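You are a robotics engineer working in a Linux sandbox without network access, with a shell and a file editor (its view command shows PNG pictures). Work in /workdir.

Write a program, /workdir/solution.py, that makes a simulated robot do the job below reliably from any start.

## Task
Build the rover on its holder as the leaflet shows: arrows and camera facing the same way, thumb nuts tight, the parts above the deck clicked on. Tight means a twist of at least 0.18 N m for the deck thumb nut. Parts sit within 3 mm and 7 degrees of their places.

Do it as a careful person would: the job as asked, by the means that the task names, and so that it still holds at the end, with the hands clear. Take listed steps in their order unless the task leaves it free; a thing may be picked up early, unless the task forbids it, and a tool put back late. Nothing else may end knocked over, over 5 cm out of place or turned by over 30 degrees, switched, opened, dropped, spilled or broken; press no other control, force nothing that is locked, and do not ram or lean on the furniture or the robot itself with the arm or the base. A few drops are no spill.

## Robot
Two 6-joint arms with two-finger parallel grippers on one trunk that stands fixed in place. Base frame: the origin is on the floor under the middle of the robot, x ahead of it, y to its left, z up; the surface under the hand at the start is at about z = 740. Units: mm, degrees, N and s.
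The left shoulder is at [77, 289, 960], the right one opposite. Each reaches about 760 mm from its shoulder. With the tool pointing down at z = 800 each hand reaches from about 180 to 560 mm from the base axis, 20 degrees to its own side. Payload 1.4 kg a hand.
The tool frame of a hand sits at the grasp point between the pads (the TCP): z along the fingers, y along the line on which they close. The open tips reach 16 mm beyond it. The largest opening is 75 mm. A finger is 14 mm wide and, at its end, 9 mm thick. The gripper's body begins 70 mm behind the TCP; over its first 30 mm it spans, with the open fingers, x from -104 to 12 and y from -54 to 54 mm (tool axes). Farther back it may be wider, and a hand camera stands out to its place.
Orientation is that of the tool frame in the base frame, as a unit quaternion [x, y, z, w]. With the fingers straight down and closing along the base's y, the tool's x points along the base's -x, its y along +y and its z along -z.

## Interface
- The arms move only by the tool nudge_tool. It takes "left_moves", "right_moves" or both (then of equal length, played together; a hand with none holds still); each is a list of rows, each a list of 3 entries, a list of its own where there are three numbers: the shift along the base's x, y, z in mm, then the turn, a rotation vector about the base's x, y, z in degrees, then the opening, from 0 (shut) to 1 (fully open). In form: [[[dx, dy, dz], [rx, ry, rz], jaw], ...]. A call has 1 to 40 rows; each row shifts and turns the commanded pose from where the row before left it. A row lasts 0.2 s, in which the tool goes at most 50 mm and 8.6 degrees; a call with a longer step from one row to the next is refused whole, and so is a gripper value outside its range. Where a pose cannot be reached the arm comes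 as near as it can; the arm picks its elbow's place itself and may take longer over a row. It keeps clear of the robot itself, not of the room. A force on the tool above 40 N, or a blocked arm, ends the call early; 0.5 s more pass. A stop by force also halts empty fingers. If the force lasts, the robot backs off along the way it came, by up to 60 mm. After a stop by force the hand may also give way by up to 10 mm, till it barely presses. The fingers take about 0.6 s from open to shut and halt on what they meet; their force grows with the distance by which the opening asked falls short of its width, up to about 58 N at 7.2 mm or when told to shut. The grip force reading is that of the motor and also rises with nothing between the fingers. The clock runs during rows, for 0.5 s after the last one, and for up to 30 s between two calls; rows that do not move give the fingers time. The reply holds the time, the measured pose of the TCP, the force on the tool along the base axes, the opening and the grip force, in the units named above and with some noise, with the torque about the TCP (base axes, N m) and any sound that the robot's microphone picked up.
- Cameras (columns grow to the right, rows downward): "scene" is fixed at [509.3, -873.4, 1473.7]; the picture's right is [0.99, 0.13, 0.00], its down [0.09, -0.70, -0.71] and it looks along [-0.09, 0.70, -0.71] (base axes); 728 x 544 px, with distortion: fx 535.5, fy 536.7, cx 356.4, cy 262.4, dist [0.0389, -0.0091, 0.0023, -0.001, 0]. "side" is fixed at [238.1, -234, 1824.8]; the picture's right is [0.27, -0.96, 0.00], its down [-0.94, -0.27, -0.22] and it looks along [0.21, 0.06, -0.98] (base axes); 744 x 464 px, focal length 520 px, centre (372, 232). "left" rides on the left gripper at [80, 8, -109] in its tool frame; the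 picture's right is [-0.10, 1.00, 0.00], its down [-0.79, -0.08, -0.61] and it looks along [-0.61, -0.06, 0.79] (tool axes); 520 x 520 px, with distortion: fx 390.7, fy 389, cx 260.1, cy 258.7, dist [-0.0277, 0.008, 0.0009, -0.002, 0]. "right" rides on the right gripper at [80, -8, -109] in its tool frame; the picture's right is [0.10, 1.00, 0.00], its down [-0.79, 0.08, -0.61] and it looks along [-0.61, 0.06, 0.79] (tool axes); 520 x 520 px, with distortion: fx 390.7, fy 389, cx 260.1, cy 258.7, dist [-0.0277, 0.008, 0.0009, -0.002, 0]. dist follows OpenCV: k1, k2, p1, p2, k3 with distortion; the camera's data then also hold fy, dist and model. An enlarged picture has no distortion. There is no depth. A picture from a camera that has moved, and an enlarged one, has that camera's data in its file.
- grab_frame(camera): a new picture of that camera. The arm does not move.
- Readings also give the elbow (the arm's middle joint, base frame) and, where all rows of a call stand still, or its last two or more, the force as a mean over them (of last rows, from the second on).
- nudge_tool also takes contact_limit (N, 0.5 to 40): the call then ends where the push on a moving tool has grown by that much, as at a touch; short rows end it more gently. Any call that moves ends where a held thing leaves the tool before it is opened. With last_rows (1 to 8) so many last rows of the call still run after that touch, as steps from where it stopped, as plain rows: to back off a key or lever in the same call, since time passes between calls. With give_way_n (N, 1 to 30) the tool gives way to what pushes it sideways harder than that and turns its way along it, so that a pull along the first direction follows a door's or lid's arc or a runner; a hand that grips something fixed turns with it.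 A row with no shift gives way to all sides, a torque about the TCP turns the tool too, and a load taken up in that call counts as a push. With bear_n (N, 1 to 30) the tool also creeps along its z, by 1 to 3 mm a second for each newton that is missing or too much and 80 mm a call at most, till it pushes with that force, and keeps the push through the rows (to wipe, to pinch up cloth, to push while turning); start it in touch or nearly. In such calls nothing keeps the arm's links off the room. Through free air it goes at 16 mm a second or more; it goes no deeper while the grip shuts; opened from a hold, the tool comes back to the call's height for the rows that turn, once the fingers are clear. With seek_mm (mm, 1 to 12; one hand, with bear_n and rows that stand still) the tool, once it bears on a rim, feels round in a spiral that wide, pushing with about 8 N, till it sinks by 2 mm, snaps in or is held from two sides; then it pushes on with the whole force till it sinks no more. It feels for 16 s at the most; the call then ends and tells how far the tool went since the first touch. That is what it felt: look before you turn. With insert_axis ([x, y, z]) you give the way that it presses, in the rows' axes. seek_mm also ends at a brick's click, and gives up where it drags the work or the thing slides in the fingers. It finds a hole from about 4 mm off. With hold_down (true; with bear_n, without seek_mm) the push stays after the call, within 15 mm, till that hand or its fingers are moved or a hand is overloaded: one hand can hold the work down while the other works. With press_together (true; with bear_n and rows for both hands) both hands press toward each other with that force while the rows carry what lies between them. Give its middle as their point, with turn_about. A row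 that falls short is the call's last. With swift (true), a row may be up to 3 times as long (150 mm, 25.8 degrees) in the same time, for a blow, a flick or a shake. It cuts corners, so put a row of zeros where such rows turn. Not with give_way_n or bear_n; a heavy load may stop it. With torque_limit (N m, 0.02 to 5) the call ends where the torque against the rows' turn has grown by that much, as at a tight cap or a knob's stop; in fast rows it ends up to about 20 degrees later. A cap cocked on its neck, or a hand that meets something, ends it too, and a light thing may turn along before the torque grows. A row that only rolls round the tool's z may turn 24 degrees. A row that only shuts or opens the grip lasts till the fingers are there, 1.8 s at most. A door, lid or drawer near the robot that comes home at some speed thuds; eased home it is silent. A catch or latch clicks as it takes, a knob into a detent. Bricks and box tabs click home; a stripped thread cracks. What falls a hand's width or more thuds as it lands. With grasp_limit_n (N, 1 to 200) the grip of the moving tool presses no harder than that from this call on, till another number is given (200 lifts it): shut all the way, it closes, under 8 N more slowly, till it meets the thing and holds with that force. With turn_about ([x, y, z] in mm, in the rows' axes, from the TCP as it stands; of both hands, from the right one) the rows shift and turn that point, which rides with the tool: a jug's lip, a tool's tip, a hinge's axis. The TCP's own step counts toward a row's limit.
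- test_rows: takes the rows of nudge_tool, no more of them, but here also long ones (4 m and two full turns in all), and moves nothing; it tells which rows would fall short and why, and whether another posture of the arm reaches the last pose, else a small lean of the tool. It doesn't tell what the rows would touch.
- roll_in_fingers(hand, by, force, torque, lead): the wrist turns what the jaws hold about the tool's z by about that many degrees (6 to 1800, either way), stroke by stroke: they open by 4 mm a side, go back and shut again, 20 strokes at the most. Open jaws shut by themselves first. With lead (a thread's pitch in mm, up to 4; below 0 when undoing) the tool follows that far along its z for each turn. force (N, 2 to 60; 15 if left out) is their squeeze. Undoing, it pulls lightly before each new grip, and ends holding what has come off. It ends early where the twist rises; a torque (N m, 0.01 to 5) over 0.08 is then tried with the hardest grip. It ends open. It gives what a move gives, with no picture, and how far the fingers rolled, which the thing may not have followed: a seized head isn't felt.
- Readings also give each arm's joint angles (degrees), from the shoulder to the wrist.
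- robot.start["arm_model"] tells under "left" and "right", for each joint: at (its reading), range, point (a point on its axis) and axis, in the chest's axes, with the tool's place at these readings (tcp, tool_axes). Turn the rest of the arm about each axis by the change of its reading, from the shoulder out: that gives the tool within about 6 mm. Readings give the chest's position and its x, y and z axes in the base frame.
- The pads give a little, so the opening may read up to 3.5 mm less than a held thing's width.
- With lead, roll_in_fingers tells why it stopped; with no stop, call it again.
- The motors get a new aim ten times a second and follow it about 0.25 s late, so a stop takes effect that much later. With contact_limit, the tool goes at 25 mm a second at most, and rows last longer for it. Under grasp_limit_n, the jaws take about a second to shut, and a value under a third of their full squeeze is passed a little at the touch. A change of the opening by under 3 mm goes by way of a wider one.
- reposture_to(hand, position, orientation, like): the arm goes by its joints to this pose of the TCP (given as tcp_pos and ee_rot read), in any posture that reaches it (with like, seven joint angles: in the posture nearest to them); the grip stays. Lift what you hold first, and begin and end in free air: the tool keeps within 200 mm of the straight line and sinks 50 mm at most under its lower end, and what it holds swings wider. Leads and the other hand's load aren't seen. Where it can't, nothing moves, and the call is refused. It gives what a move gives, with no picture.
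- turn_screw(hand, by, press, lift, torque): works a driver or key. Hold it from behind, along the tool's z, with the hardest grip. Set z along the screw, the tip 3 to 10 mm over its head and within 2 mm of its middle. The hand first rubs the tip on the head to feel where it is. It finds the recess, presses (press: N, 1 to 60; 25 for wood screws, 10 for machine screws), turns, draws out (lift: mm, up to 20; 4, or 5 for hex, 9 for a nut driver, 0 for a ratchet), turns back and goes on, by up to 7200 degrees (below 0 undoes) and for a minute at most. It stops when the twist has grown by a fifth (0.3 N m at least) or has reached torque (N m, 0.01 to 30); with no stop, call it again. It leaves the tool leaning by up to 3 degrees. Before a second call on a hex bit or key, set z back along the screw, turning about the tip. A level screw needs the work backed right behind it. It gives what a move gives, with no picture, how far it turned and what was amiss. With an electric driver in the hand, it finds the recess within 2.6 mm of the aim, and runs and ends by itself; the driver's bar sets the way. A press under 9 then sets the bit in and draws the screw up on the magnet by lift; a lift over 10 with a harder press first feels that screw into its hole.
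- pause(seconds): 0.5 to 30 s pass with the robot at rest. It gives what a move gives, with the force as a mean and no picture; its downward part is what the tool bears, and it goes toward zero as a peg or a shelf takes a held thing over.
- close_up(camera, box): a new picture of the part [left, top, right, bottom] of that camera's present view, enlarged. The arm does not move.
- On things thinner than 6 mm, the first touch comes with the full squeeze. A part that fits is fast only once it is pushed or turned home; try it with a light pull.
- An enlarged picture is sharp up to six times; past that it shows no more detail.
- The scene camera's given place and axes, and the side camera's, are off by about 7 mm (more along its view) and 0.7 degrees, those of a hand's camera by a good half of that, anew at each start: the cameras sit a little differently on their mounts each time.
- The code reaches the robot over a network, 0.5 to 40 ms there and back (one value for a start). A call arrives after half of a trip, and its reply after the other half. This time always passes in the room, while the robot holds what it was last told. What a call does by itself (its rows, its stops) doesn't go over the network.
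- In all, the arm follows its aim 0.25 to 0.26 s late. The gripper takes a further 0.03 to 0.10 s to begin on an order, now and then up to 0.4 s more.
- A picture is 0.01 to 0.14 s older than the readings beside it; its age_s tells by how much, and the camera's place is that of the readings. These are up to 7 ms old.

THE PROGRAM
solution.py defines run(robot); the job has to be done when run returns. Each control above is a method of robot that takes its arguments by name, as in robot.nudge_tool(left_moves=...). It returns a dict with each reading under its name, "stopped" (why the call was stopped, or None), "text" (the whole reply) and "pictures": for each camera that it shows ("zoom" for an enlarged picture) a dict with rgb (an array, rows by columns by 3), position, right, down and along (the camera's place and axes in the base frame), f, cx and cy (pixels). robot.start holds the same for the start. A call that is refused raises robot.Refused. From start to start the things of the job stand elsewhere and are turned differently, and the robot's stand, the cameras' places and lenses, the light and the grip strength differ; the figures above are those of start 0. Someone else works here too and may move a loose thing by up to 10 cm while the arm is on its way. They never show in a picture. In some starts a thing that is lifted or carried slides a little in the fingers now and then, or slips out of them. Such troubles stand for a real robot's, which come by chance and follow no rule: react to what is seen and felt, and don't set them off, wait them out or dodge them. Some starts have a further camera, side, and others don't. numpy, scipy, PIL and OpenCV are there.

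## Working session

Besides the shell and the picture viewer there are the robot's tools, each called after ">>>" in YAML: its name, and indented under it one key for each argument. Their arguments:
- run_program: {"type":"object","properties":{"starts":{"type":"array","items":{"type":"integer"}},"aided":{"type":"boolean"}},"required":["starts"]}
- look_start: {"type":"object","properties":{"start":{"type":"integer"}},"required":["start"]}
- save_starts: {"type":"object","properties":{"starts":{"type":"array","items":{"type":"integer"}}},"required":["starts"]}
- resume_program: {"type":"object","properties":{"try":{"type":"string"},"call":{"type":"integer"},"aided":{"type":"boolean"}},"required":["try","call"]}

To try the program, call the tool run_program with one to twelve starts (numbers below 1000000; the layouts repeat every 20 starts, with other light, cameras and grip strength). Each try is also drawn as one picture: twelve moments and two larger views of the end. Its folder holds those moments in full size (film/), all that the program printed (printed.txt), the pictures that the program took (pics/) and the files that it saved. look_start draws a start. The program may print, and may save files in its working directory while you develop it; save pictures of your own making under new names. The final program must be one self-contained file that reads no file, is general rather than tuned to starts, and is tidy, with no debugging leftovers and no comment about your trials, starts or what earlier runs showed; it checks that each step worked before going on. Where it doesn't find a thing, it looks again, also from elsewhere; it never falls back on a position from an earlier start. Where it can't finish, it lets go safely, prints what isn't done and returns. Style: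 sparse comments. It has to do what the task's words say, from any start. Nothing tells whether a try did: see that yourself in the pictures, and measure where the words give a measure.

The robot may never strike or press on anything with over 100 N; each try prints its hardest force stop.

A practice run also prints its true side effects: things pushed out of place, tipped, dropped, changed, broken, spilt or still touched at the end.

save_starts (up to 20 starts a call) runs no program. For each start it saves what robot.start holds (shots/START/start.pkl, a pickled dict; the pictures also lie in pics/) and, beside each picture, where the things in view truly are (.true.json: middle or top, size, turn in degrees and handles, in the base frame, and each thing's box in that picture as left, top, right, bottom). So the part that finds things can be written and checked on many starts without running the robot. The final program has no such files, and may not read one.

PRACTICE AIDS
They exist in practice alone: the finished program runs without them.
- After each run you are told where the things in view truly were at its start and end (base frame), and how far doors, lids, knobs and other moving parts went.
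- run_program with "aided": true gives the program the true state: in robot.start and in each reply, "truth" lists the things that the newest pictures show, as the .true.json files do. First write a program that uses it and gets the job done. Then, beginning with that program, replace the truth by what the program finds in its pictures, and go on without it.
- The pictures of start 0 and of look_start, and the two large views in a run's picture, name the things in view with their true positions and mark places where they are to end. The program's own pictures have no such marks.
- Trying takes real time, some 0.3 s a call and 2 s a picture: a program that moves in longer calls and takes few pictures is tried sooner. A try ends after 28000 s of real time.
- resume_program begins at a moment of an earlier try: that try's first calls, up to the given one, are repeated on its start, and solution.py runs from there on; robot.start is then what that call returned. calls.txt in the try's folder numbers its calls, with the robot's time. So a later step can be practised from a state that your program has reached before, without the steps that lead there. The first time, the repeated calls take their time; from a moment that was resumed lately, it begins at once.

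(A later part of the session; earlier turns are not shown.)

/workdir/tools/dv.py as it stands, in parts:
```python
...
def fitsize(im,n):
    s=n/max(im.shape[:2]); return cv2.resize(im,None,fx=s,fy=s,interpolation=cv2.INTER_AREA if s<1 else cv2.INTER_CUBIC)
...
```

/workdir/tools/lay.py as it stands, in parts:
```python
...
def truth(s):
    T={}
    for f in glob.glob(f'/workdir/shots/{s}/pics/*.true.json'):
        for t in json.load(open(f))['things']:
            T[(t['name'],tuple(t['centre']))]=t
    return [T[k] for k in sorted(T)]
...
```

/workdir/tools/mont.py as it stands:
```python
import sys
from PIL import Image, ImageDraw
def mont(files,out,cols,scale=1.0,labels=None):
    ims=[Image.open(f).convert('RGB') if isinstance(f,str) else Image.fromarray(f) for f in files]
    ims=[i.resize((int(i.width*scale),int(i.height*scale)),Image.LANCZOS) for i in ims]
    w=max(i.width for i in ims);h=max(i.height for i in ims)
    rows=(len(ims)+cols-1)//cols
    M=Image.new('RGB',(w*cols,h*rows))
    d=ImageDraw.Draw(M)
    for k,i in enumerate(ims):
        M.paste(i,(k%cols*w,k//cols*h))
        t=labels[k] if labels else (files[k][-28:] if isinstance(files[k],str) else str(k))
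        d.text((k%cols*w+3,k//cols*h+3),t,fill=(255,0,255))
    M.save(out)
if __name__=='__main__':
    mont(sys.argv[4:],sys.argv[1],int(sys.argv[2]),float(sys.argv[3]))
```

```bash
cd /workdir; cat src/30_fit.py; cat tools/dv.py
```

```text
# ---------------------------------------------------------------- fitting shapes to pictures

class View:
    """An undistorted picture, the camera's pose, and the (shape, pose) pairs that may hide things in it."""

    def __init__(self, picture, T, blockers=()):
        self.rgb, self.T, self.blockers = picture['rgb'], T, list(blockers)
        self.f = np.array([picture['f'], picture.get('fy', picture['f'])], float)
        self.c = np.array([picture['cx'], picture['cy']]) - 0.5
        self.size = np.array(self.rgb.shape[1::-1])
        self.cache = {}

    def project(self, X):
        C = apply(inv(self.T), X)
        return C[..., :2] / np.maximum(C[..., 2:], 1.0) * self.f + self.c

    def rays(self, uv):
        d = (np.asarray(uv, float) - self.c) / self.f
        return np.concatenate([d, np.ones(d.shape[:-1] + (1,))], -1) @ self.T[:3, :3].T

    def at_height(self, uv, z):
        d = self.rays(uv)
        return self.T[:3, 3] + d * ((z - self.T[2, 3]) / np.minimum(d[..., 2:], -1e-3))

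    def scale(self, X):
        return self.f[0] / max(apply(inv(self.T), X)[2], 1.0)

    def inside(self, uv, margin=0):
        return np.all((uv >= margin) & (uv <= self.size - 1 - margin), -1)

    def hidden(self, X, blockers=(), grow=1.0):
        out = np.zeros(len(X), bool)
        for shape, T in self.blockers + list(blockers):
            back = inv(T)
            out |= shape.hides(apply(back, self.T[:3, 3]), apply(back, X), grow)
        return out

    def tones(self, blur):
        """The picture in a space where steps of hue count more than steps of shade."""
        if blur not in self.cache:
            t = np.log(cv2.GaussianBlur(self.rgb.astype(np.float32), (0, 0), blur) + 40)
            self.cache[blur] = t @ np.array([[0.4, 1.1, -0.8], [0.4, -1.1, -0.8], [0.2, 0, 1.6]], np.float32)
        return self.cache[blur]

    def contrast(self, blur):
        """Edge strength from 0 to 1 in eight directions, widened by about blur pixels."""
        if ('edges', blur) not in self.cache:
            fine = max(0.8, blur / 3)
            t = self.tones(fine)
            gx, gy = (cv2.Sobel(t, cv2.CV_32F, *d, scale=fine / 3) for d in ((1, 0), (0, 1)))
            xx, xy, yy = (gx * gx).sum(2), (gx * gy).sum(2), (gy * gy).sum(2)
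            maps = []
            for a in np.arange(8) * np.pi / 8:
                along = xx * np.cos(a) ** 2 + 2 * xy * np.cos(a) * np.sin(a) + yy * np.sin(a) ** 2
                m = (along / (along + 0.02)) * (along / (xx + yy + 1e-6)) ** 3
                m = cv2.dilate(m, cv2.getStructuringElement(cv2.MORPH_ELLIPSE, (int(blur) | 1,) * 2))
                maps.append(cv2.GaussianBlur(m, (0, 0), blur / 2))
            self.cache['edges', blur] = np.array(maps)
        return self.cache['edges', blur]


def look_up(image, uv):
    maps = uv.reshape(-1, 2).astype(np.float32)
    pad = -len(maps) % 256
    maps = np.vstack([maps, np.zeros((pad, 2), np.float32)]).reshape(-1, 256, 2)
    out = cv2.remap(image, maps, None, cv2.INTER_LINEAR, borderMode=cv2.BORDER_REPLICATE)
    return out.reshape((-1,) + image.shape[2:])[:uv.size // 2].reshape(uv.shape[:-1] + image.shape[2:])


def edge_points(view, shape, T, count=300, blockers=(), margin=3):
    """Points on the visible edges: place in the shape, pixel, outward normal in the picture, colour."""
    eye = apply(inv(T), view.T[:3, 3])
    E = shape.edges
    front = np.einsum('ij,ikj->ik', eye - E[:, 0], E[:, 2:]) > 0
    use = np.nonzero((front[:, 0] != front[:, 1]) | (front.all(1) & shape.sharp))[0]
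    ends = view.project(apply(T, E[use, :2].reshape(-1, 3))).reshape(-1, 2, 2)
    lengths = norm(np.diff(ends.clip(-100, view.size + 100), axis=1)[:, 0]) + 1e-6
    total = np.cumsum(lengths)
    s = np.arange(0.5, total[-1], max(2.0, total[-1] / (2 * count))) if len(use) else np.zeros(0)
    k = np.searchsorted(total, s)
    X = E[use[k], 1] + (E[use[k], 0] - E[use[k], 1]) * ((total[k] - s) / lengths[k])[:, None]
    uv = view.project(apply(T, X))
    keep = np.nonzero(view.inside(uv, margin))[0]
    keep = keep[~view.hidden(apply(T, X[keep]), blockers)]
    keep = keep[~shape.hides(eye, X[keep])]
    k, X, uv = k[keep], X[keep], uv[keep]
    normal = unit((ends[k, 1] - ends[k, 0])[:, ::-1] * [1, -1])
    outward = np.sum(normal * (uv - view.project(apply(T, shape.middles[use[k]]))), 1)
    return X, uv, normal * np.where(outward < 0, -1, 1)[:, None], shape.colours[use[k]]


def find_edges(view, uv, normal, colours, reach):
    """The offset along each normal to the likeliest edge within reach, and how clear that edge is."""
    step = max(0.5, reach / 12)
    blur = 0.8 if step < 1.2 else 1.6
    s = np.arange(-int((reach + 2) / step), int((reach + 2) / step) + 1) * step
    line = uv[:, None] + s[:, None] * normal[:, None]
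    side = normal[:, None, ::-1] * [1, -1]
    tones = view.tones(blur)
    change = sum(look_up(tones, line + k * side + normal[:, None] * blur) -
                 look_up(tones, line + k * side - normal[:, None] * blur) for k in (-2, 0, 2)) / 3
    g = norm(change)
    peak = np.zeros_like(g, bool)
    peak[:, 1:-1] = (g[:, 1:-1] >= g[:, :-2]) & (g[:, 1:-1] > g[:, 2:])
    clear = g * g / (g * g + 0.012) * peak * view.inside(line, 1)
    clear = clear * polarity(change, colours)
    best = np.argmax(clear * np.sqrt(g) * np.exp(-(s / reach) ** 2), 1).clip(1, len(s) - 2)
    a, b, c = (g[np.arange(len(g)), best + k] for k in (-1, 0, 1))
    fine = np.clip((a - c) / np.minimum(2 * (a - 2 * b + c), -1e-6), -0.5, 0.5)
    return s[best] + fine * step, clear[np.arange(len(g)), best]


def polarity(change, colours):
    return 1.0


def pixel_slopes(view, T, X, normal):
    """How the points move along their normals as the pose twists (in its own axes)."""
    M = inv(view.T) @ T
    C = apply(M, X)
    n = normal * view.f
    d = (np.c_[n, -np.sum(n * C[:, :2], 1) / C[:, 2]] / C[:, 2:]) @ M[:3, :3]
    return np.c_[d, np.cross(X, d) * DEG]


class Fit:
    """A fitted pose, the pictures' information on it, and the share of its visible edges that were found."""

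    def __init__(self, T, info, found, count):
        self.T, self.info, self.found, self.count = T, info, found, count


def refine(views, shape, T, prior, centre=None, reaches=(10, 6, 4, 3, 2.5), blockers=(), count=300):
    """Pull the shape's edges onto those in the views; prior is the information on a twist away from centre."""
    centre = T if centre is None else centre
    info, found, seen = np.zeros((6, 6)), 0.0, 0
    for reach in reaches:
        rows = []
        for view in views:
            X, uv, normal, colours = edge_points(view, shape, T, count, blockers)
            if len(X) > 5:
                offset, clear = find_edges(view, uv, normal, colours, reach)
                rows.append(np.c_[pixel_slopes(view, T, X, normal), offset, clear, np.full(len(X), min(1, 40 / len(X)))])
        if not rows:
            return Fit(T, np.zeros((6, 6)), 0.0, 0)
        rows = np.vstack(rows)
        J, offset, clear, share = rows[:, :6], rows[:, 6], rows[:, 7], rows[:, 8]
        away, step = pose_twist(inv(centre) @ T), np.zeros(6)
        for width in np.array([1, 0.6, 0.4, 0.3]) * reach + 0.3:
            w = clear * share / (1 + ((offset - J @ step) / width) ** 2) ** 2 / (0.4 + 0.08 * reach) ** 2
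            info = J.T @ (J * w[:, None])
            step = np.linalg.solve(info + prior, J.T @ (w * offset) - prior @ away)
        T = T @ twist_pose(step)
        found, seen = np.mean(np.minimum(2 * clear, 1) * (np.abs(offset - J @ step) < 1.5)), len(J)
    return Fit(T, info, found, seen)


def slide(view, shape, T, span, blockers=(), count=150):
    """The best shift of the shape across the picture within span pixels: (score, pixel shift)."""
    _, uv, normal, _ = edge_points(view, shape, T, count, blockers, margin=-span / 2)
    if len(uv) < 8:
        return 0.0, np.zeros(2)
    step = int(np.clip(span / 14, 1, 4))
    maps = view.contrast(2 * step)
    which = np.round(np.arctan2(normal[:, 1], normal[:, 0]) * 8 / np.pi).astype(int) % 8
    g = np.arange(-int(span / step), int(span / step) + 1) * step
    u, v = (np.clip(uv[:, i, None].round().astype(int) + g, 0, view.size[i] - 1) for i in (0, 1))
    score = maps[which[:, None, None], v[:, :, None], u[:, None, :]].mean(0)
    score *= 1 - 0.1 * (g[:, None] ** 2 + g ** 2) / span ** 2
    j, i = np.unravel_index(np.argmax(score), score.shape)
    return float(score[j, i]), np.array([g[i], g[j]], float)


def information(T, shift, turn, axes=np.eye(3), about=None):
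    """Prior on a twist of T, from the spreads of its shift (of the point about) and its turn along the given axes."""
    R = axes.T @ T[:3, :3]
    lever = np.zeros(3) if about is None else np.asarray(about, float)
    A = np.block([[R, R @ np.cross(lever, np.eye(3)) * DEG], [np.zeros((3, 3)), R]])
    A = A / np.r_[np.broadcast_to(shift, 3), np.broadcast_to(turn, 3)][:, None]
    return A.T @ A


import sys,pickle; sys.path.insert(0,'/workdir'); sys.path.insert(0,'/workdir/tools')
from lib import *
from mont import mont
from scipy.spatial import cKDTree
np.set_printoptions(suppress=True,precision=2,linewidth=170)
def camT(c): 
    U,_,V=np.linalg.svd(np.c_[c['right'],c['down'],c['along']]); return pose(c['position'],U@V)
def overlay(view,items,scale=1,crop=True,count=900,pad=20):
    im=cv2.resize(view.rgb,None,fx=scale,fy=scale,interpolation=cv2.INTER_CUBIC); allp=[]
    for k,(sh,T) in enumerate(items):
        X,uv,n,c=edge_points(view,sh,T,count); allp.append(uv)
        for u,v in ((uv+.5)*scale-.5).round().astype(int): im[v,u]=[(255,0,255),(0,255,0),(255,0,0),(0,255,255)][k%4]
    p=np.vstack(allp)
    if crop and len(p):
        a=((p.min(0)-pad).clip(0)*scale).astype(int); b=((p.max(0)+pad)*scale).astype(int); im=im[a[1]:b[1],a[0]:b[0]]
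    return im
def fitsize(im,n):
    s=n/max(im.shape[:2]); return cv2.resize(im,None,fx=s,fy=s,interpolation=cv2.INTER_AREA if s<1 else cv2.INTER_CUBIC)
def ov(view,items,n=600):
    uv=np.vstack([edge_points(view,sh,T,100)[1] for sh,T in items])
    if not len(uv): return fitsize(view.rgb,n)
    s=min(6,n/(np.ptp(uv,axis=0).max()+40)); return overlay(view,items,s,count=500)[:n,:n]
def coarse(view,sh,T,span,yaws=(0,)):
    best=(-1,)
    for y in yaws:
        T1=T@flat(0,0,0,y); sc,d=slide(view,sh,T1,span)
        if sc>best[0]: best=(sc,T1,d)
    _,T1,d=best; c=apply(T1,sh.centre)
    return shifted(T1,view.T[:3,:3]@np.r_[d,0]/view.scale(c))
def bundle(make,par,free,views,Ts,priors,iters=4,reach=4,sig=2.0):
    par=dict(par); Ts=list(Ts); C=list(Ts); p0=dict(par)
    for it in range(iters):
        sh=make(par); shs=[make({**par,k:par[k]+0.1}) for k in free]
        n=len(free); H=np.zeros((n+6*len(views),)*2); g=np.zeros(len(H)); res=[]
        for i,v in enumerate(views):
            Ts[i]=refine([v],sh,Ts[i],priors[i],C[i],reaches=(reach,3)).T
            X,uv,nr,col=edge_points(v,sh,Ts[i],1200); off,cl=find_edges(v,uv,nr,col,reach)
            J=np.zeros((len(X),len(H))); J[:,n+6*i:n+6*i+6]=pixel_slopes(v,Ts[i],X,nr)
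            for j,s2 in enumerate(shs):
                _,u2,n2,_=edge_points(v,s2,Ts[i],1500); d,k=cKDTree(np.c_[u2,n2*6]).query(np.c_[uv,nr*6])
                J[:,j]=np.where(d<2.5,np.sum((u2[k]-uv)*unit(nr+n2[k]),1),0)/0.1
            w=cl/(1+(off/(reach*.4))**2)**2*.3; H+=J.T@(J*w[:,None]); g+=J.T@(w*off)
            H[n+6*i:n+6*i+6,n+6*i:n+6*i+6]+=priors[i]; g[n+6*i:n+6*i+6]-=priors[i]@pose_twist(inv(C[i])@Ts[i])
            res.append(np.median(np.abs(off)))
        H[:n,:n]+=np.eye(n)/sig**2; g[:n]-=np.array([par[k]-p0[k] for k in free])/sig**2
        x=np.linalg.solve(H,g)
        for j,k in enumerate(free): par[k]+=x[j]
        Ts=[T@twist_pose(x[n+6*i:n+6*i+6]) for i,T in enumerate(Ts)]
    sd=np.sqrt(np.diag(np.linalg.inv(H)))
    print(' '.join(f'{k}={par[k]:.2f}({sd[j]:.2f})' for j,k in enumerate(free)),'res',np.array(res))
    return par,Ts
def hexagon(a,b,r,z):
    P=[]
    for k in range(6):
        t0,t1=(90+60*k)*DEG,(150+60*k)*DEG; d=[a,b] if k%2==0 else [b,a]
        c=np.linalg.solve([[np.cos(t0),np.sin(t0)],[np.cos(t1),np.sin(t1)]],np.array(d)-r)
        P+=[[c[0]+r*np.cos(t),c[1]+r*np.sin(t),z] for t in np.linspace(t0,t1,4)]
    return np.array(P)
def pocket(hx,hy,cy,w,h,ch,turn):
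    out=[]
    for k in range(4):
        a,b=(hx,hy) if k%2==0 else (hy,hx)
        pts=[[x,y,z] for x in(-a-w,a+w) for y,z in((b,0),(b+w,0),(b+w,h),(b+ch,h),(b,h-ch*1.5))]
        out.append(Solid(pts,'blue').moved(flat(0,0,0,turn)@flat(0,cy,0,90*k)))
    return out
def chassis(p):
    L=[Solid(np.vstack([hexagon(p['a'],198-p['a'],p['r'],z) for z in(0,-p['t'])]),'blue')]
    for k in range(3):
        at=spin(2,270+120*k)[:2,0]*p['R']
        L.append(lathe([(p['sr'],0),(p['sr'],p['sh']-p['tl']),(p['tr'],p['sh'])],'steel',at,n=16))
        L+=pocket(p['dx'],p['dy'],p['dc'],p['w'],p['h'],p['ch'],120*k)
    L+=pocket(p['bx'],p['by'],p['bc'],p['w'],p['bh'],p['ch'],0)
    L.append(Mark([[-p['aw'],p['a0'],.1],[p['aw'],p['a0'],.1],[0,p['a1'],.1]],'yellow'))
    L+=[Mark(ring(p['pr'],0,(s*p['px'],p['py'])),'dark') for s in(-1,1)]
    return Shape(L)
CH=dict(a=95,r=6,t=4,R=88,sr=3,sh=55,tl=3,tr=2,dx=23.5,dy=18,dc=72.5,w=3,h=8,ch=1.2,bx=34,by=17,bc=-4,bh=8,aw=11,a0=-48,a1=-68,pr=3.4,px=52,py=30)
def deck(p):
    L=[Solid(np.vstack([hexagon(p['a'],198-p['a'],p['r'],z) for z in(0,-p['t'])]),'white')]
    for k in range(3): L.append(Mark(ring(p['hr'],0,spin(2,270+120*k)[:2,0]*p['R']),'dark'))
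    L.append(Mark([[-p['aw'],p['a0'],.1],[p['aw'],p['a0'],.1],[0,p['a1'],.1]],'yellow'))
    for at,w,h,c in(((0,p['my']),p['mw'],p['mh'],p['mc']),((p['bx'],p['by']),p['bw'],p['bh'],p['bc'])):
        L.append(Solid(np.vstack([square(w,w,0,at),square(w,w,h-2*c,at),square(w-c,w-c,h,at)]),'white'))
    for i in(-1,1):
        for j in(-1,1):
            at=(i*p['px'],p['py']+j*p['pd'])
            L+=[lathe([(p['sr'],0),(p['sr'],p['sh'])],'brass',at,n=16),lathe([(p['pr'],p['sh']),(p['pr'],p['ph']-1.5),(p['pr']-.7,p['ph'])],'brass',at,n=12)]
    return Shape(L)
DK=dict(a=95,r=6,t=4,R=88,hr=3.75,aw=11,a0=-40,a1=-60,my=0,mw=7,mh=23,mc=1,bx=50,by=-20,bw=4.5,bh=10,bc=1,px=22,py=53,pd=14,sr=4,sh=4,pr=1.6,ph=11)
CH.update(a=95,r=6.2,R=87,sr=3,sh=55,tl=3.1,tr=2.2,dx=23.2,dy=18.3,dc=72.2,w=2.65,h=7.6,ch=1.4,bx=34,by=17,bc=-3.9,bh=8,aw=11,a0=-48,a1=-68,pr=3.5,px=52.5,py=30)
DK.update(a=95,r=6.2,R=87,hr=3.5,my=-2,mw=8,mh=23,mc=1.3,bx=50,by=-22,bw=4.5,bh=10,bc=1.2,px=22,py=52,pd=14,sr=3.5,sh=4,pr=1.6,ph=11)
class MV(View):
    mask=None
    def hidden(self,X,blockers=(),grow=1.0):
        out=View.hidden(self,X,blockers,grow)
        if self.mask is not None:
            uv=self.project(X).round().astype(int).clip(0,519); out|=self.mask[uv[:,1],uv[:,0]]
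        return out
def darkmask(rgb):
    m=(cv2.GaussianBlur(rgb,(0,0),1.5).max(2)<125)&(np.ptp(rgb.astype(int),axis=2)<35); m=cv2.morphologyEx(m.astype('u1'),cv2.MORPH_OPEN,np.ones((5,5))); n,l=cv2.connectedComponents(m)
    ids=np.unique(np.r_[l[-1],l[260:,0],l[260:,-1]]); return cv2.dilate(np.isin(l,ids[ids>0]).astype('u1'),np.ones((11,11)))>0
def fingers(p,gap):
    L=[]
    for s in(-1,1):
        lv=[[[x,s*(gap/2+y),z] for x,y in((p['xf'],0),(p['xf'],p[f't{i}']),(p[f'x{i}'],0),(p[f'x{i}'],p[f'u{i}']))] for i,z in enumerate((16,p['z1'],p['z2'],p['z3']))]
        L+=[Solid(lv[i]+lv[i+1],'black','outline') for i in range(3)]
    return Shape(L)
FG=dict(xf=4,x0=-6,x1=-31,x2=-55,x3=-80,t0=1.5,t1=6.5,t2=15.7,t3=23,u0=1.5,u1=4,u2=8,u3=12,z1=-10,z2=-31,z3=-52)
def undist(c):
    K=np.array([[c['f'],0,c['cx']-.5],[0,c.get('fy',c['f']),c['cy']-.5],[0,0,1]])
    return dict(c,rgb=cv2.undistort(c['rgb'],K,c['dist'])) if 'dist' in c else c
def toolT(r,h): return pose(r[h+'_tcp_pos'],Rotation.from_quat(r[h+'_ee_rot']).as_matrix())
```

```bash
cd /workdir; cat tools/kin0.py tools/dev0.py tools/lay.py tools/mont.py; cat /tmp/c.py; cat py tools/build.sh
```

```text
import numpy as np
from scipy.spatial.transform import Rotation as Rot
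def rx(a): return Rot.from_euler('x',a,degrees=True).as_matrix()
def ry(a): return Rot.from_euler('y',a,degrees=True).as_matrix()
def rz(a): return Rot.from_euler('z',a,degrees=True).as_matrix()
SG={'left':-1,'right':1}
def fk(h,q):
    s=SG[h]; B=np.array([60,-300*s,960.])
    R1=rz(s*q[0]); Rw=R1@ry(q[1]+q[2]+q[3]); R=Rw@rx(s*(q[4]-90))@rz(s*q[5])
    p=B+R1@([20,0,0]+ry(q[1])@[0,0,264]+ry(q[1]+q[2])@[-60,0,245])+Rw@[0,0,74]+R@[44,0,166.25]
    return p,R
def ik(h,p,R):
    s=SG[h]; B=np.array([60,-300*s,960.])
    W=p-R@[44,0,166.25]-B
    a=np.degrees(np.arctan2(W[1],W[0])); M=rz(-a)@R
    b=np.degrees(np.arctan2(M[0,2],M[2,2]))%360; M=ry(-b)@M
    c=np.degrees(np.arctan2(-M[1,2],M[2,2])); M=rx(-c)@M
    d=np.degrees(np.arctan2(M[1,0],M[0,0]))
    r=np.hypot(W[0],W[1])-20-74*np.sin(np.radians(b)); z=W[2]-74*np.cos(np.radians(b))
    L1,L2=264,np.hypot(60,245); D=np.hypot(r,z)
    e=np.arccos((D*D-L1*L1-L2*L2)/(2*L1*L2))
    q2=np.degrees(np.arctan2(r,z)-np.arctan2(L2*np.sin(e),L1+L2*np.cos(e)))
    q3=np.degrees(e+np.arctan2(60,245))
    return np.array([s*a,q2,q3,b-q2-q3,90+s*c,s*d])
import numpy as np, pickle, time
from kin0 import *
LO=np.array([-148,-88,2,-88,2,-118]);HI=np.array([173,118,175,88,178,118])
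class Dev:
    def __init__(s,robot):
        s.robot=robot; S=robot.start; s.last=S; s.log=[]; s.pics=[]
        s.cmd={h:(np.array(S[h+'_tcp_pos']),Rot.from_quat(S[h+'_ee_rot']).as_matrix()) for h in SG}
        s.jaw={h:1. for h in SG}
        s.cam={}
        for h in SG:
            c=S['pictures'][h]; p,R=s.cmd[h]
            s.cam[h]=(R.T@(c['position']-p),R.T@np.c_[c['right'],c['down'],c['along']])
    def q(s,h): return np.delete(s.last[h+'_joint angles'],2)
    def ok(s,h,p,R):
        with np.errstate(invalid='ignore'): q=ik(h,p,R)
        return np.all(q>LO+2) and np.all(q<HI-2) and q[2]>18
    def play(s,h,poses,jaw=None,**k):
        if jaw is not None: s.jaw[h]=jaw
        rows=[];p0,R0=s.cmd[h]
        for p,R in poses:
            rows.append([list(p-p0),list(Rot.from_matrix(R@R0.T).as_rotvec(degrees=True)),s.jaw[h]]);p0,R0=p,R
        for i in range(0,len(rows),40):
            r=s.robot.nudge_tool(**{h+'_moves':rows[i:i+40]},**k)
        s.cmd[h]=(p0,R0); s.note(r,h); return r
    def note(s,r,h=None):
        s.last=r
        ex=[x for x in r['text'].split('\n') if not x.startswith(('left_','right_','chest','time','right joints allow','left joints allow'))]
        if ex: print('   !',r['time'],ex)
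        s.log.append(dict(h=h,cmd=dict(s.cmd),r={k:v for k,v in r.items() if k!='pictures'}))
    def goq(s,h,q,hold=2,v=35,**k):
        q0=ik(h,*s.cmd[h]); n=1
        while True:
            P=[fk(h,q0+(q-q0)*i/n) for i in range(n+1)]
            if all(np.linalg.norm(a[0]-b[0])<v and Rot.from_matrix(a[1]@b[1].T).magnitude()<np.radians(8) for a,b in zip(P,P[1:])): break
            n+=1
        return s.play(h,P[1:]+P[-1:]*hold,**k)
    def go(s,h,p,R,**k): return s.goq(h,ik(h,np.array(p,float),R),**k)
    def viewpose(s,h,t,dist,az,el,spin=0,up=12):
        # camera looks at t from azimuth az (dir of view), el deg off vertical
        Rc=rz(az)@ry(-(el+up))@np.array([[0,1,0],[1,0,0],[0,0,-1.]])@rz(spin)
        v=rz(az)@ry(-el)@[0,0,-1.]
        c=np.array(t)-dist*v
        R=Rc@s.cam[h][1].T; return c-R@s.cam[h][0],R
    def shot(s,h,t=None,rad=None,tag='',arm=None):
        if t is None: P=s.robot.grab_frame(camera=h); c=P['pictures'][h]
        else:
            if h in SG:
                p=np.array(s.last[h+'_tcp_pos']);R=Rot.from_quat(s.last[h+'_ee_rot']).as_matrix()
                cp=p+R@s.cam[h][0];Rc=R@s.cam[h][1]
            else:
                c=s.robot.start['pictures'][h];cp=c['position'];Rc=np.c_[c['right'],c['down'],c['along']]
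            c=s.robot.start['pictures'][h]; H,W=c['rgb'].shape[:2]
            x=Rc.T@(np.array(t)-cp);u=c['f']*x[0]/x[2]+c['cx'];v=c['f']*x[1]/x[2]+c['cy'];r=c['f']*rad/x[2]
            box=[int(max(0,u-r)),int(max(0,v-r)),int(min(W,u+r)),int(min(H,v+r))]
            P=s.robot.close_up(camera=h,box=box); c=P['pictures']['zoom']
        s.pics.append(dict(c,cam=h,tag=tag,r={k:v for k,v in s.last.items() if k not in('pictures','truth')},truth=P.get('truth'),cmd=dict(s.cmd)))
        return c
    def save(s):
        pickle.dump(dict(log=s.log,pics=s.pics),open('log.pkl','wb'))
import json,glob,pickle
def truth(s):
    T={}
    for f in glob.glob(f'/workdir/shots/{s}/pics/*.true.json'):
        for t in json.load(open(f))['things']:
            T[(t['name'],tuple(t['centre']))]=t
    return [T[k] for k in sorted(T)]
def start(s): return pickle.load(open(f'/workdir/shots/{s}/start.pkl','rb'))
import sys
from PIL import Image, ImageDraw
def mont(files,out,cols,scale=1.0,labels=None):
    ims=[Image.open(f).convert('RGB') if isinstance(f,str) else Image.fromarray(f) for f in files]
    ims=[i.resize((int(i.width*scale),int(i.height*scale)),Image.LANCZOS) for i in ims]
    w=max(i.width for i in ims);h=max(i.height for i in ims)
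    rows=(len(ims)+cols-1)//cols
    M=Image.new('RGB',(w*cols,h*rows))
    d=ImageDraw.Draw(M)
    for k,i in enumerate(ims):
        M.paste(i,(k%cols*w,k//cols*h))
        t=labels[k] if labels else (files[k][-28:] if isinstance(files[k],str) else str(k))
        d.text((k%cols*w+3,k//cols*h+3),t,fill=(255,0,255))
    M.save(out)
if __name__=='__main__':
    mont(sys.argv[4:],sys.argv[1],int(sys.argv[2]),float(sys.argv[3]))
exec(open('/tmp/b.py').read().split('for run,')[0])
for run in ('003_start0','006_start1','006_start14'):
  L=pickle.load(open(f'runs/{run}/log.pkl','rb'))
  if run[2]=='3': L=[dict(h='right',cmd={'right':(l['p'],l['R'])},r=l['r']) for l in L[:51]]
  else: L=L['log']
  for h in('right','left'):
    E=[];Tq=[]
    for l in L:
        if l['h']!=h: continue
        r=l['r']; q=kin0.ik(h,np.array(r[h+'_tcp_pos']),Rotation.from_quat(r[h+'_ee_rot']).as_matrix()); P,A,T=chain(h,q)
        E.append(kin0.ik(h,*l['cmd'][h])-q); Tq.append([A[j]@(np.cross(T[:3,3]-P[j],r[h+'_contact_force'])/1000+r[h+'_wrist_torque']) for j in range(6)])
    if not E: continue
    E=np.array(E);Tq=np.array(Tq)
    print(run,h,'Nm/rad',np.array([np.polyfit(E[:,j],Tq[:,j],1)[0]/DEG for j in range(6)]),'corr',np.array([np.corrcoef(E[:,j],Tq[:,j])[0,1] for j in range(6)]))
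    print('    +',np.array([np.median(e[e>0]) if (e>0).any() else 0 for e in E.T]),'-',np.array([np.median(e[e<0]) for e in E.T]),'max',E.max(0),E.min(0))
#!/bin/bash
cd /workdir; tools/build.sh; OMP_NUM_THREADS=1 OPENBLAS_NUM_THREADS=1 PYTHONPATH=$PYTHONPATH:/workdir/tools:/workdir exec python3 "$@"
#!/bin/bash
cd /workdir; cat src/*.py > lib.py
```

```bash
cd /workdir; cat /tmp/b.py; ls runs; ls v | head -80; ./py -c "
from lay import *
for s in (0,1,4):
  print(s)
  for t in truth(s): print('  ',{k:v for k,v in t.items() if k!='box'})
"
```

```text
from dv import *
import kin0
out=pickle.load(open('/tmp/cal.pkl','rb'))
def chain(h,q):
    s=kin0.SG[h]; B=np.array([60,-300*s,960.]); rx,ry,rz=kin0.rx,kin0.ry,kin0.rz
    R1=rz(s*q[0]); p2=B+R1@[20,0,0]; p3=p2+R1@ry(q[1])@[0,0,264]; p4=p3+R1@ry(q[1]+q[2])@[-60,0,245]
    Rw=R1@ry(q[1]+q[2]+q[3]); W=p4+Rw@[0,0,74]; R=Rw@rx(s*(q[4]-90))@rz(s*q[5])
    return np.array([B,p2,p3,p4,W,W]),np.array([s*UP,R1[:,1],R1[:,1],R1[:,1],s*Rw[:,0],s*R[:,2]]),pose(W+R@[44,0,166.25],R)
def torque(h,q):
    P,A,T=chain(h,q); M=[(1.4,(P[1]+P[2])/2,1),(1.0,(P[2]+P[3])/2,2),(.45,P[3],3),(.35,P[4],4),(.9,P[4]+T[:3,2]*70,5)]
    return np.array([sum(m*9.81e-3*A[j]@np.cross(c-P[j],-UP) for m,c,k in M if k>=j) for j in range(6)])
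for run,(T0,O) in out.items():
  for h in('right','left'):
    D=[o for o in O if o['h']==h and o['found']>.7]
    for o in D:
        T=pose(o['r'][h+'_tcp_pos'],Rotation.from_quat(o['r'][h+'_ee_rot']).as_matrix()); o['mount']=inv(T)@o['Tread']
    mt=D[0]['mount']@twist_pose(np.mean([pose_twist(inv(D[0]['mount'])@o['mount']) for o in D],0))
    for o in D:
        T=o['Tread']@inv(mt); o['q']=kin0.ik(h,T[:3,3],T[:3,:3]); o['tau']=torque(h,o['q']); o['e']=np.sign(kin0.ik(h,*o['cmd'][h])-o['q'])
        o['L']=np.linalg.cholesky(o['info']).T
    for name,sg,sp in(('offsets',1e-4,1e-4),('+flex',1,1e-4),('+play',1,.5)):
        sig=np.r_[[3]*6,[3]*3,[.5]*3,[sg]*6,[sp]*6,1,1,.3,.3,.3,.5]
        def res(x,raw=False):
            r=[]
            for o in D:
                Tc=chain(h,o['q']+x[:6]+x[12:18]*o['tau']+x[18:24]*o['e'])[2]@mt@twist_pose(x[6:12])
                e=pose_twist(inv(o['M'])@inv(Tc)@T0@twist_pose(x[24:]))
                r.append(e if raw else e/[.5,.5,.6,.25,.25,.15])
            return np.array(r) if raw else np.r_[np.ravel(r),x/sig]
        s=least_squares(res,np.zeros(30)); x=s.x
        print(run,h,name,'rms',np.sqrt((res(x,1)**2).mean(0)),'\n    off',x[:6],'mount',x[6:12],'flex',x[12:18],'play',x[18:24],'ch',x[24:])
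print(np.array([o['tau'] for o in D]).std(0),np.array([o['tau'] for o in D]).mean(0),pose_twist(mt))
002_start0
003_start0
005_start1
006_start1
006_start14
007_start1
a.png
b.png
c.png
0
   {'name': 'battery pack', 'centre': [438.0, 43.0, 752.0], 'size': [66.0, 32.0, 24.0], 'yaw': 3.0, 'tilt': 0, 'foot_top_z': [740.0, 764.0]}
   {'name': 'camera mast', 'centre': [581.0, -304.0, 787.0], 'size': [34.0, 34.0, 95.0], 'yaw': 101.0, 'tilt': 0, 'foot_top_z': [740.0, 835.0]}
   {'name': 'deck spacer', 'centre': [315.0, -41.0, 760.0], 'size': [16.0, 16.0, 40.0], 'yaw': -93.0, 'tilt': 0, 'foot_top_z': [740.0, 780.0]}
   {'name': 'deck spacer', 'centre': [351.0, 230.0, 760.0], 'size': [16.0, 16.0, 40.0], 'yaw': -176.0, 'tilt': 0, 'foot_top_z': [740.0, 780.0]}
   {'name': 'deck spacer', 'centre': [403.0, 236.0, 760.0], 'size': [16.0, 16.0, 40.0], 'yaw': -6.0, 'tilt': 0, 'foot_top_z': [740.0, 780.0]}
   {'name': 'deck thumb nut', 'centre': [356.0, 163.0, 747.0], 'size': [28.0, 28.0, 15.0], 'yaw': 174.0, 'tilt': 0, 'foot_top_z': [740.0, 755.0]}
   {'name': 'deck thumb nut', 'centre': [424.0, 120.0, 747.0], 'size': [28.0, 28.0, 15.0], 'yaw': -153.0, 'tilt': 0, 'foot_top_z': [740.0, 755.0]}
   {'name': 'deck thumb nut', 'centre': [628.0, 153.0, 747.0], 'size': [28.0, 28.0, 15.0], 'yaw': -157.0, 'tilt': 0, 'foot_top_z': [740.0, 755.0]}
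   {'name': 'driver board', 'centre': [381.0, -216.0, 749.0], 'size': [56.0, 40.0, 18.0], 'yaw': -120.0, 'tilt': 0, 'foot_top_z': [740.0, 758.0]}
   {'name': 'mast camera', 'centre': [601.0, -439.0, 763.0], 'size': [34.0, 27.0, 46.0], 'yaw': 86.0, 'tilt': 0, 'foot_top_z': [740.0, 786.0]}
   {'name': 'rover chassis', 'centre': [450.0, -130.0, 793.0], 'size': [229.0, 198.0, 59.0], 'yaw': -90.0, 'tilt': 0, 'foot_top_z': [764.0, 823.0]}
   {'name': 'rover deck', 'centre': [420.0, -382.0, 754.0], 'size': [229.0, 198.0, 27.0], 'yaw': -90.0, 'tilt': 0, 'foot_top_z': [740.0, 767.0]}
   {'name': 'stop button', 'centre': [536.0, -547.0, 755.0], 'size': [31.0, 31.0, 31.0], 'yaw': -112.0, 'tilt': 0, 'foot_top_z': [740.0, 771.0]}
   {'name': 'wheel drive', 'centre': [491.0, 265.0, 762.0], 'size': [66.0, 62.0, 56.0], 'yaw': -90.0, 'tilt': 19, 'foot_top_z': [725.0, 799.0]}
   {'name': 'wheel drive', 'centre': [602.0, -36.0, 762.0], 'size': [66.0, 62.0, 56.0], 'yaw': 57.0, 'tilt': 19, 'foot_top_z': [725.0, 799.0]}
   {'name': 'wheel drive', 'centre': [769.0, 126.0, 762.0], 'size': [66.0, 62.0, 56.0], 'yaw': 153.0, 'tilt': 19, 'foot_top_z': [725.0, 799.0]}
1
   {'name': 'battery pack', 'centre': [402.0, 150.0, 752.0], 'size': [66.0, 32.0, 24.0], 'yaw': -96.0, 'tilt': 0, 'foot_top_z': [740.0, 764.0]}
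   {'name': 'camera mast', 'centre': [605.0, -375.0, 787.0], 'size': [34.0, 34.0, 95.0], 'yaw': -7.0, 'tilt': 0, 'foot_top_z': [740.0, 835.0]}
   {'name': 'deck spacer', 'centre': [321.0, -143.0, 760.0], 'size': [16.0, 16.0, 40.0], 'yaw': 103.0, 'tilt': 0, 'foot_top_z': [740.0, 780.0]}
   {'name': 'deck spacer', 'centre': [381.0, 301.0, 760.0], 'size': [16.0, 16.0, 40.0], 'yaw': 57.0, 'tilt': 0, 'foot_top_z': [740.0, 780.0]}
   {'name': 'deck spacer', 'centre': [456.0, 93.0, 760.0], 'size': [16.0, 16.0, 40.0], 'yaw': -100.0, 'tilt': 0, 'foot_top_z': [740.0, 780.0]}
   {'name': 'deck thumb nut', 'centre': [339.0, 24.0, 747.0], 'size': [28.0, 28.0, 15.0], 'yaw': -2.0, 'tilt': 0, 'foot_top_z': [740.0, 755.0]}
   {'name': 'deck thumb nut', 'centre': [512.0, 20.0, 747.0], 'size': [28.0, 28.0, 15.0], 'yaw': -69.0, 'tilt': 0, 'foot_top_z': [740.0, 755.0]}
   {'name': 'deck thumb nut', 'centre': [697.0, -167.0, 747.0], 'size': [28.0, 28.0, 15.0], 'yaw': -17.0, 'tilt': 0, 'foot_top_z': [740.0, 755.0]}
   {'name': 'driver board', 'centre': [614.0, -277.0, 749.0], 'size': [56.0, 40.0, 18.0], 'yaw': 63.0, 'tilt': 0, 'foot_top_z': [740.0, 758.0]}
   {'name': 'mast camera', 'centre': [726.0, -422.0, 763.0], 'size': [34.0, 27.0, 46.0], 'yaw': -168.0, 'tilt': 0, 'foot_top_z': [740.0, 786.0]}
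   {'name': 'rover chassis', 'centre': [450.0, -130.0, 793.0], 'size': [229.0, 198.0, 59.0], 'yaw': -90.0, 'tilt': 0, 'foot_top_z': [764.0, 823.0]}
   {'name': 'rover deck', 'centre': [425.0, -425.0, 754.0], 'size': [229.0, 198.0, 27.0], 'yaw': -84.0, 'tilt': 0, 'foot_top_z': [740.0, 767.0]}
   {'name': 'stop button', 'centre': [532.0, -590.0, 755.0], 'size': [31.0, 31.0, 31.0], 'yaw': 27.0, 'tilt': 0, 'foot_top_z': [740.0, 771.0]}
   {'name': 'wheel drive', 'centre': [471.0, 313.0, 762.0], 'size': [66.0, 62.0, 56.0], 'yaw': 142.0, 'tilt': 19, 'foot_top_z': [725.0, 799.0]}
   {'name': 'wheel drive', 'centre': [505.0, 175.0, 762.0], 'size': [66.0, 62.0, 56.0], 'yaw': -18.0, 'tilt': 19, 'foot_top_z': [725.0, 799.0]}
   {'name': 'wheel drive', 'centre': [625.0, 325.0, 762.0], 'size': [66.0, 62.0, 56.0], 'yaw': 27.0, 'tilt': 19, 'foot_top_z': [725.0, 799.0]}
4
   {'name': 'battery pack', 'centre': [668.0, 164.0, 752.0], 'size': [66.0, 32.0, 24.0], 'yaw': -123.0, 'tilt': 0, 'foot_top_z': [740.0, 764.0]}
   {'name': 'camera mast', 'centre': [426.0, -447.0, 787.0], 'size': [34.0, 34.0, 95.0], 'yaw': -69.0, 'tilt': 0, 'foot_top_z': [740.0, 835.0]}
   {'name': 'deck spacer', 'centre': [440.0, 199.0, 760.0], 'size': [16.0, 16.0, 40.0], 'yaw': 72.0, 'tilt': 0, 'foot_top_z': [740.0, 780.0]}
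   {'name': 'deck spacer', 'centre': [594.0, 85.0, 760.0], 'size': [16.0, 16.0, 40.0], 'yaw': -161.0, 'tilt': 0, 'foot_top_z': [740.0, 780.0]}
   {'name': 'deck spacer', 'centre': [704.0, 219.0, 760.0], 'size': [16.0, 16.0, 40.0], 'yaw': 9.0, 'tilt': 0, 'foot_top_z': [740.0, 780.0]}
   {'name': 'deck thumb nut', 'centre': [365.0, 147.0, 747.0], 'size': [28.0, 28.0, 15.0], 'yaw': 98.0, 'tilt': 0, 'foot_top_z': [740.0, 755.0]}
   {'name': 'deck thumb nut', 'centre': [630.0, 215.0, 747.0], 'size': [28.0, 28.0, 15.0], 'yaw': -68.0, 'tilt': 0, 'foot_top_z': [740.0, 755.0]}
   {'name': 'deck thumb nut', 'centre': [702.0, 300.0, 747.0], 'size': [28.0, 28.0, 15.0], 'yaw': 41.0, 'tilt': 0, 'foot_top_z': [740.0, 755.0]}
   {'name': 'driver board', 'centre': [215.0, -429.0, 749.0], 'size': [56.0, 40.0, 18.0], 'yaw': -104.0, 'tilt': 0, 'foot_top_z': [740.0, 758.0]}
   {'name': 'mast camera', 'centre': [337.0, -385.0, 763.0], 'size': [34.0, 27.0, 46.0], 'yaw': -55.0, 'tilt': 0, 'foot_top_z': [740.0, 786.0]}
   {'name': 'rover chassis', 'centre': [438.0, 14.0, 793.0], 'size': [229.0, 198.0, 59.0], 'yaw': -135.0, 'tilt': 0, 'foot_top_z': [764.0, 823.0]}
   {'name': 'rover deck', 'centre': [258.0, -172.0, 754.0], 'size': [229.0, 198.0, 27.0], 'yaw': -135.0, 'tilt': 0, 'foot_top_z': [740.0, 767.0]}
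   {'name': 'stop button', 'centre': [436.0, -225.0, 755.0], 'size': [31.0, 31.0, 31.0], 'yaw': -57.0, 'tilt': 0, 'foot_top_z': [740.0, 771.0]}
   {'name': 'wheel drive', 'centre': [532.0, -119.0, 762.0], 'size': [66.0, 62.0, 56.0], 'yaw': -58.0, 'tilt': 19, 'foot_top_z': [725.0, 799.0]}
   {'name': 'wheel drive', 'centre': [538.0, 275.0, 762.0], 'size': [66.0, 62.0, 56.0], 'yaw': -37.0, 'tilt': 19, 'foot_top_z': [725.0, 799.0]}
   {'name': 'wheel drive', 'centre': [714.0, 57.0, 772.0], 'size': [66.0, 62.0, 56.0], 'yaw': 137.0, 'tilt': 0, 'foot_top_z': [744.0, 800.0]}
```

View /workdir/start0/pics/000_scene.png

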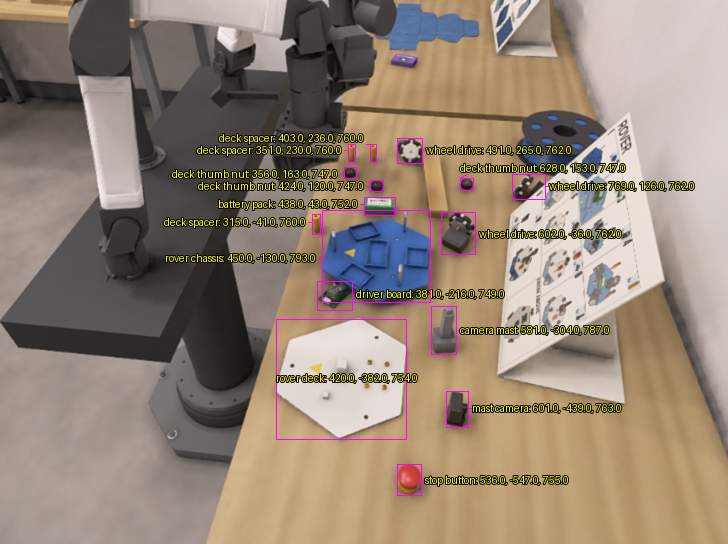

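View /workdir/start0/pics/000_side.png

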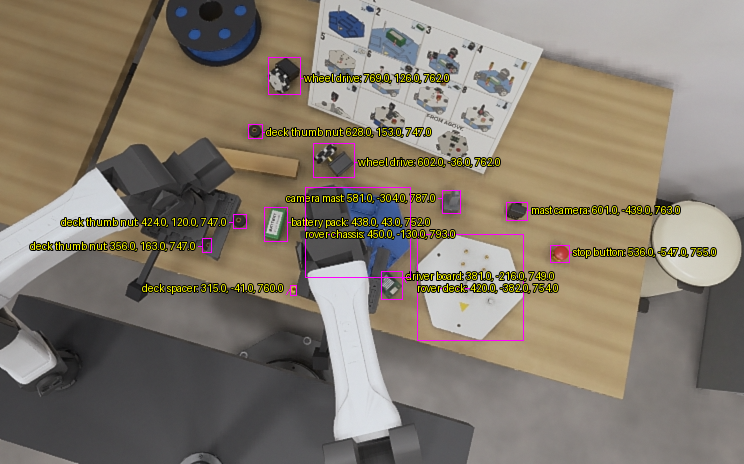

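```bash
cd /workdir; ls runs/002_start0/pics runs/005_start1/pics | head -120; ./py -c "
from dv import *
L=pickle.load(open('runs/005_start1/log.pkl','rb'))['pics']
for i,p in enumerate(L): print(i,p['cam'],p['tag'],p['rgb'].shape,round(p['f']))
mont([fitsize(L[i]['rgb'],400) for i in range(8,23)],'v/a.png',4,1,[str(i) for i in range(8,23)])
"
```

```text
runs/002_start0/pics:
000_left.json
000_left.png
000_right.json
000_right.png
000_scene.json
000_scene.png
000_side.json
000_side.png
001_zoom.json
001_zoom.png
002_zoom.json
002_zoom.png
003_zoom.json
003_zoom.png
004_zoom.json
004_zoom.png
006_right.json
006_right.png

runs/005_start1/pics:
000_left.json
000_left.png
000_right.json
000_right.png
000_scene.json
000_scene.png
000_side.json
000_side.png
001_zoom.json
001_zoom.png
002_zoom.json
002_zoom.png
004_zoom.json
004_zoom.png
007_zoom.json
007_zoom.png
009_zoom.json
009_zoom.png
012_zoom.json
012_zoom.png
014_zoom.json
014_zoom.png
017_zoom.json
017_zoom.png
019_zoom.json
019_zoom.png
022_zoom.json
022_zoom.png
024_zoom.json
024_zoom.png
026_zoom.json
026_zoom.png
029_zoom.json
029_zoom.png
031_zoom.json
031_zoom.png
034_zoom.json
034_zoom.png
036_zoom.json
036_zoom.png
038_zoom.json
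038_zoom.png
041_zoom.json
041_zoom.png
043_zoom.json
043_zoom.png
046_zoom.json
046_zoom.png
048_zoom.json
048_zoom.png
050_zoom.json
050_zoom.png
053_zoom.json
053_zoom.png
054_left.json
054_left.png
056_left.json
056_left.png
059_left.json
059_left.png
0 side chassis (464, 744, 3) 2036
1 side deck (464, 744, 3) 1793
2 right chassis (520, 520, 3) 567
3 right chassis (520, 520, 3) 560
4 right chassis (520, 520, 3) 558
5 right deck (520, 520, 3) 552
6 right deck (520, 520, 3) 556
7 right deck (520, 520, 3) 557
8 right board (520, 520, 3) 1426
9 right board (520, 520, 3) 1404
10 right mast (520, 520, 3) 934
11 right camera (520, 520, 3) 1396
12 right camera (520, 520, 3) 1485
13 right button (520, 520, 3) 1750
14 left battery (520, 520, 3) 1218
15 left drive (520, 520, 3) 1062
16 left drive (520, 520, 3) 1141
17 left drive (520, 520, 3) 1135
18 left drive2 (520, 520, 3) 1129
19 left drive2 (520, 520, 3) 1140
20 left spacer (520, 520, 3) 1416
21 left spacer (520, 520, 3) 1524
22 left nut (520, 520, 3) 1881
23 left  (520, 520, 3) 391
24 left  (520, 520, 3) 391
25 left  (520, 520, 3) 391
```

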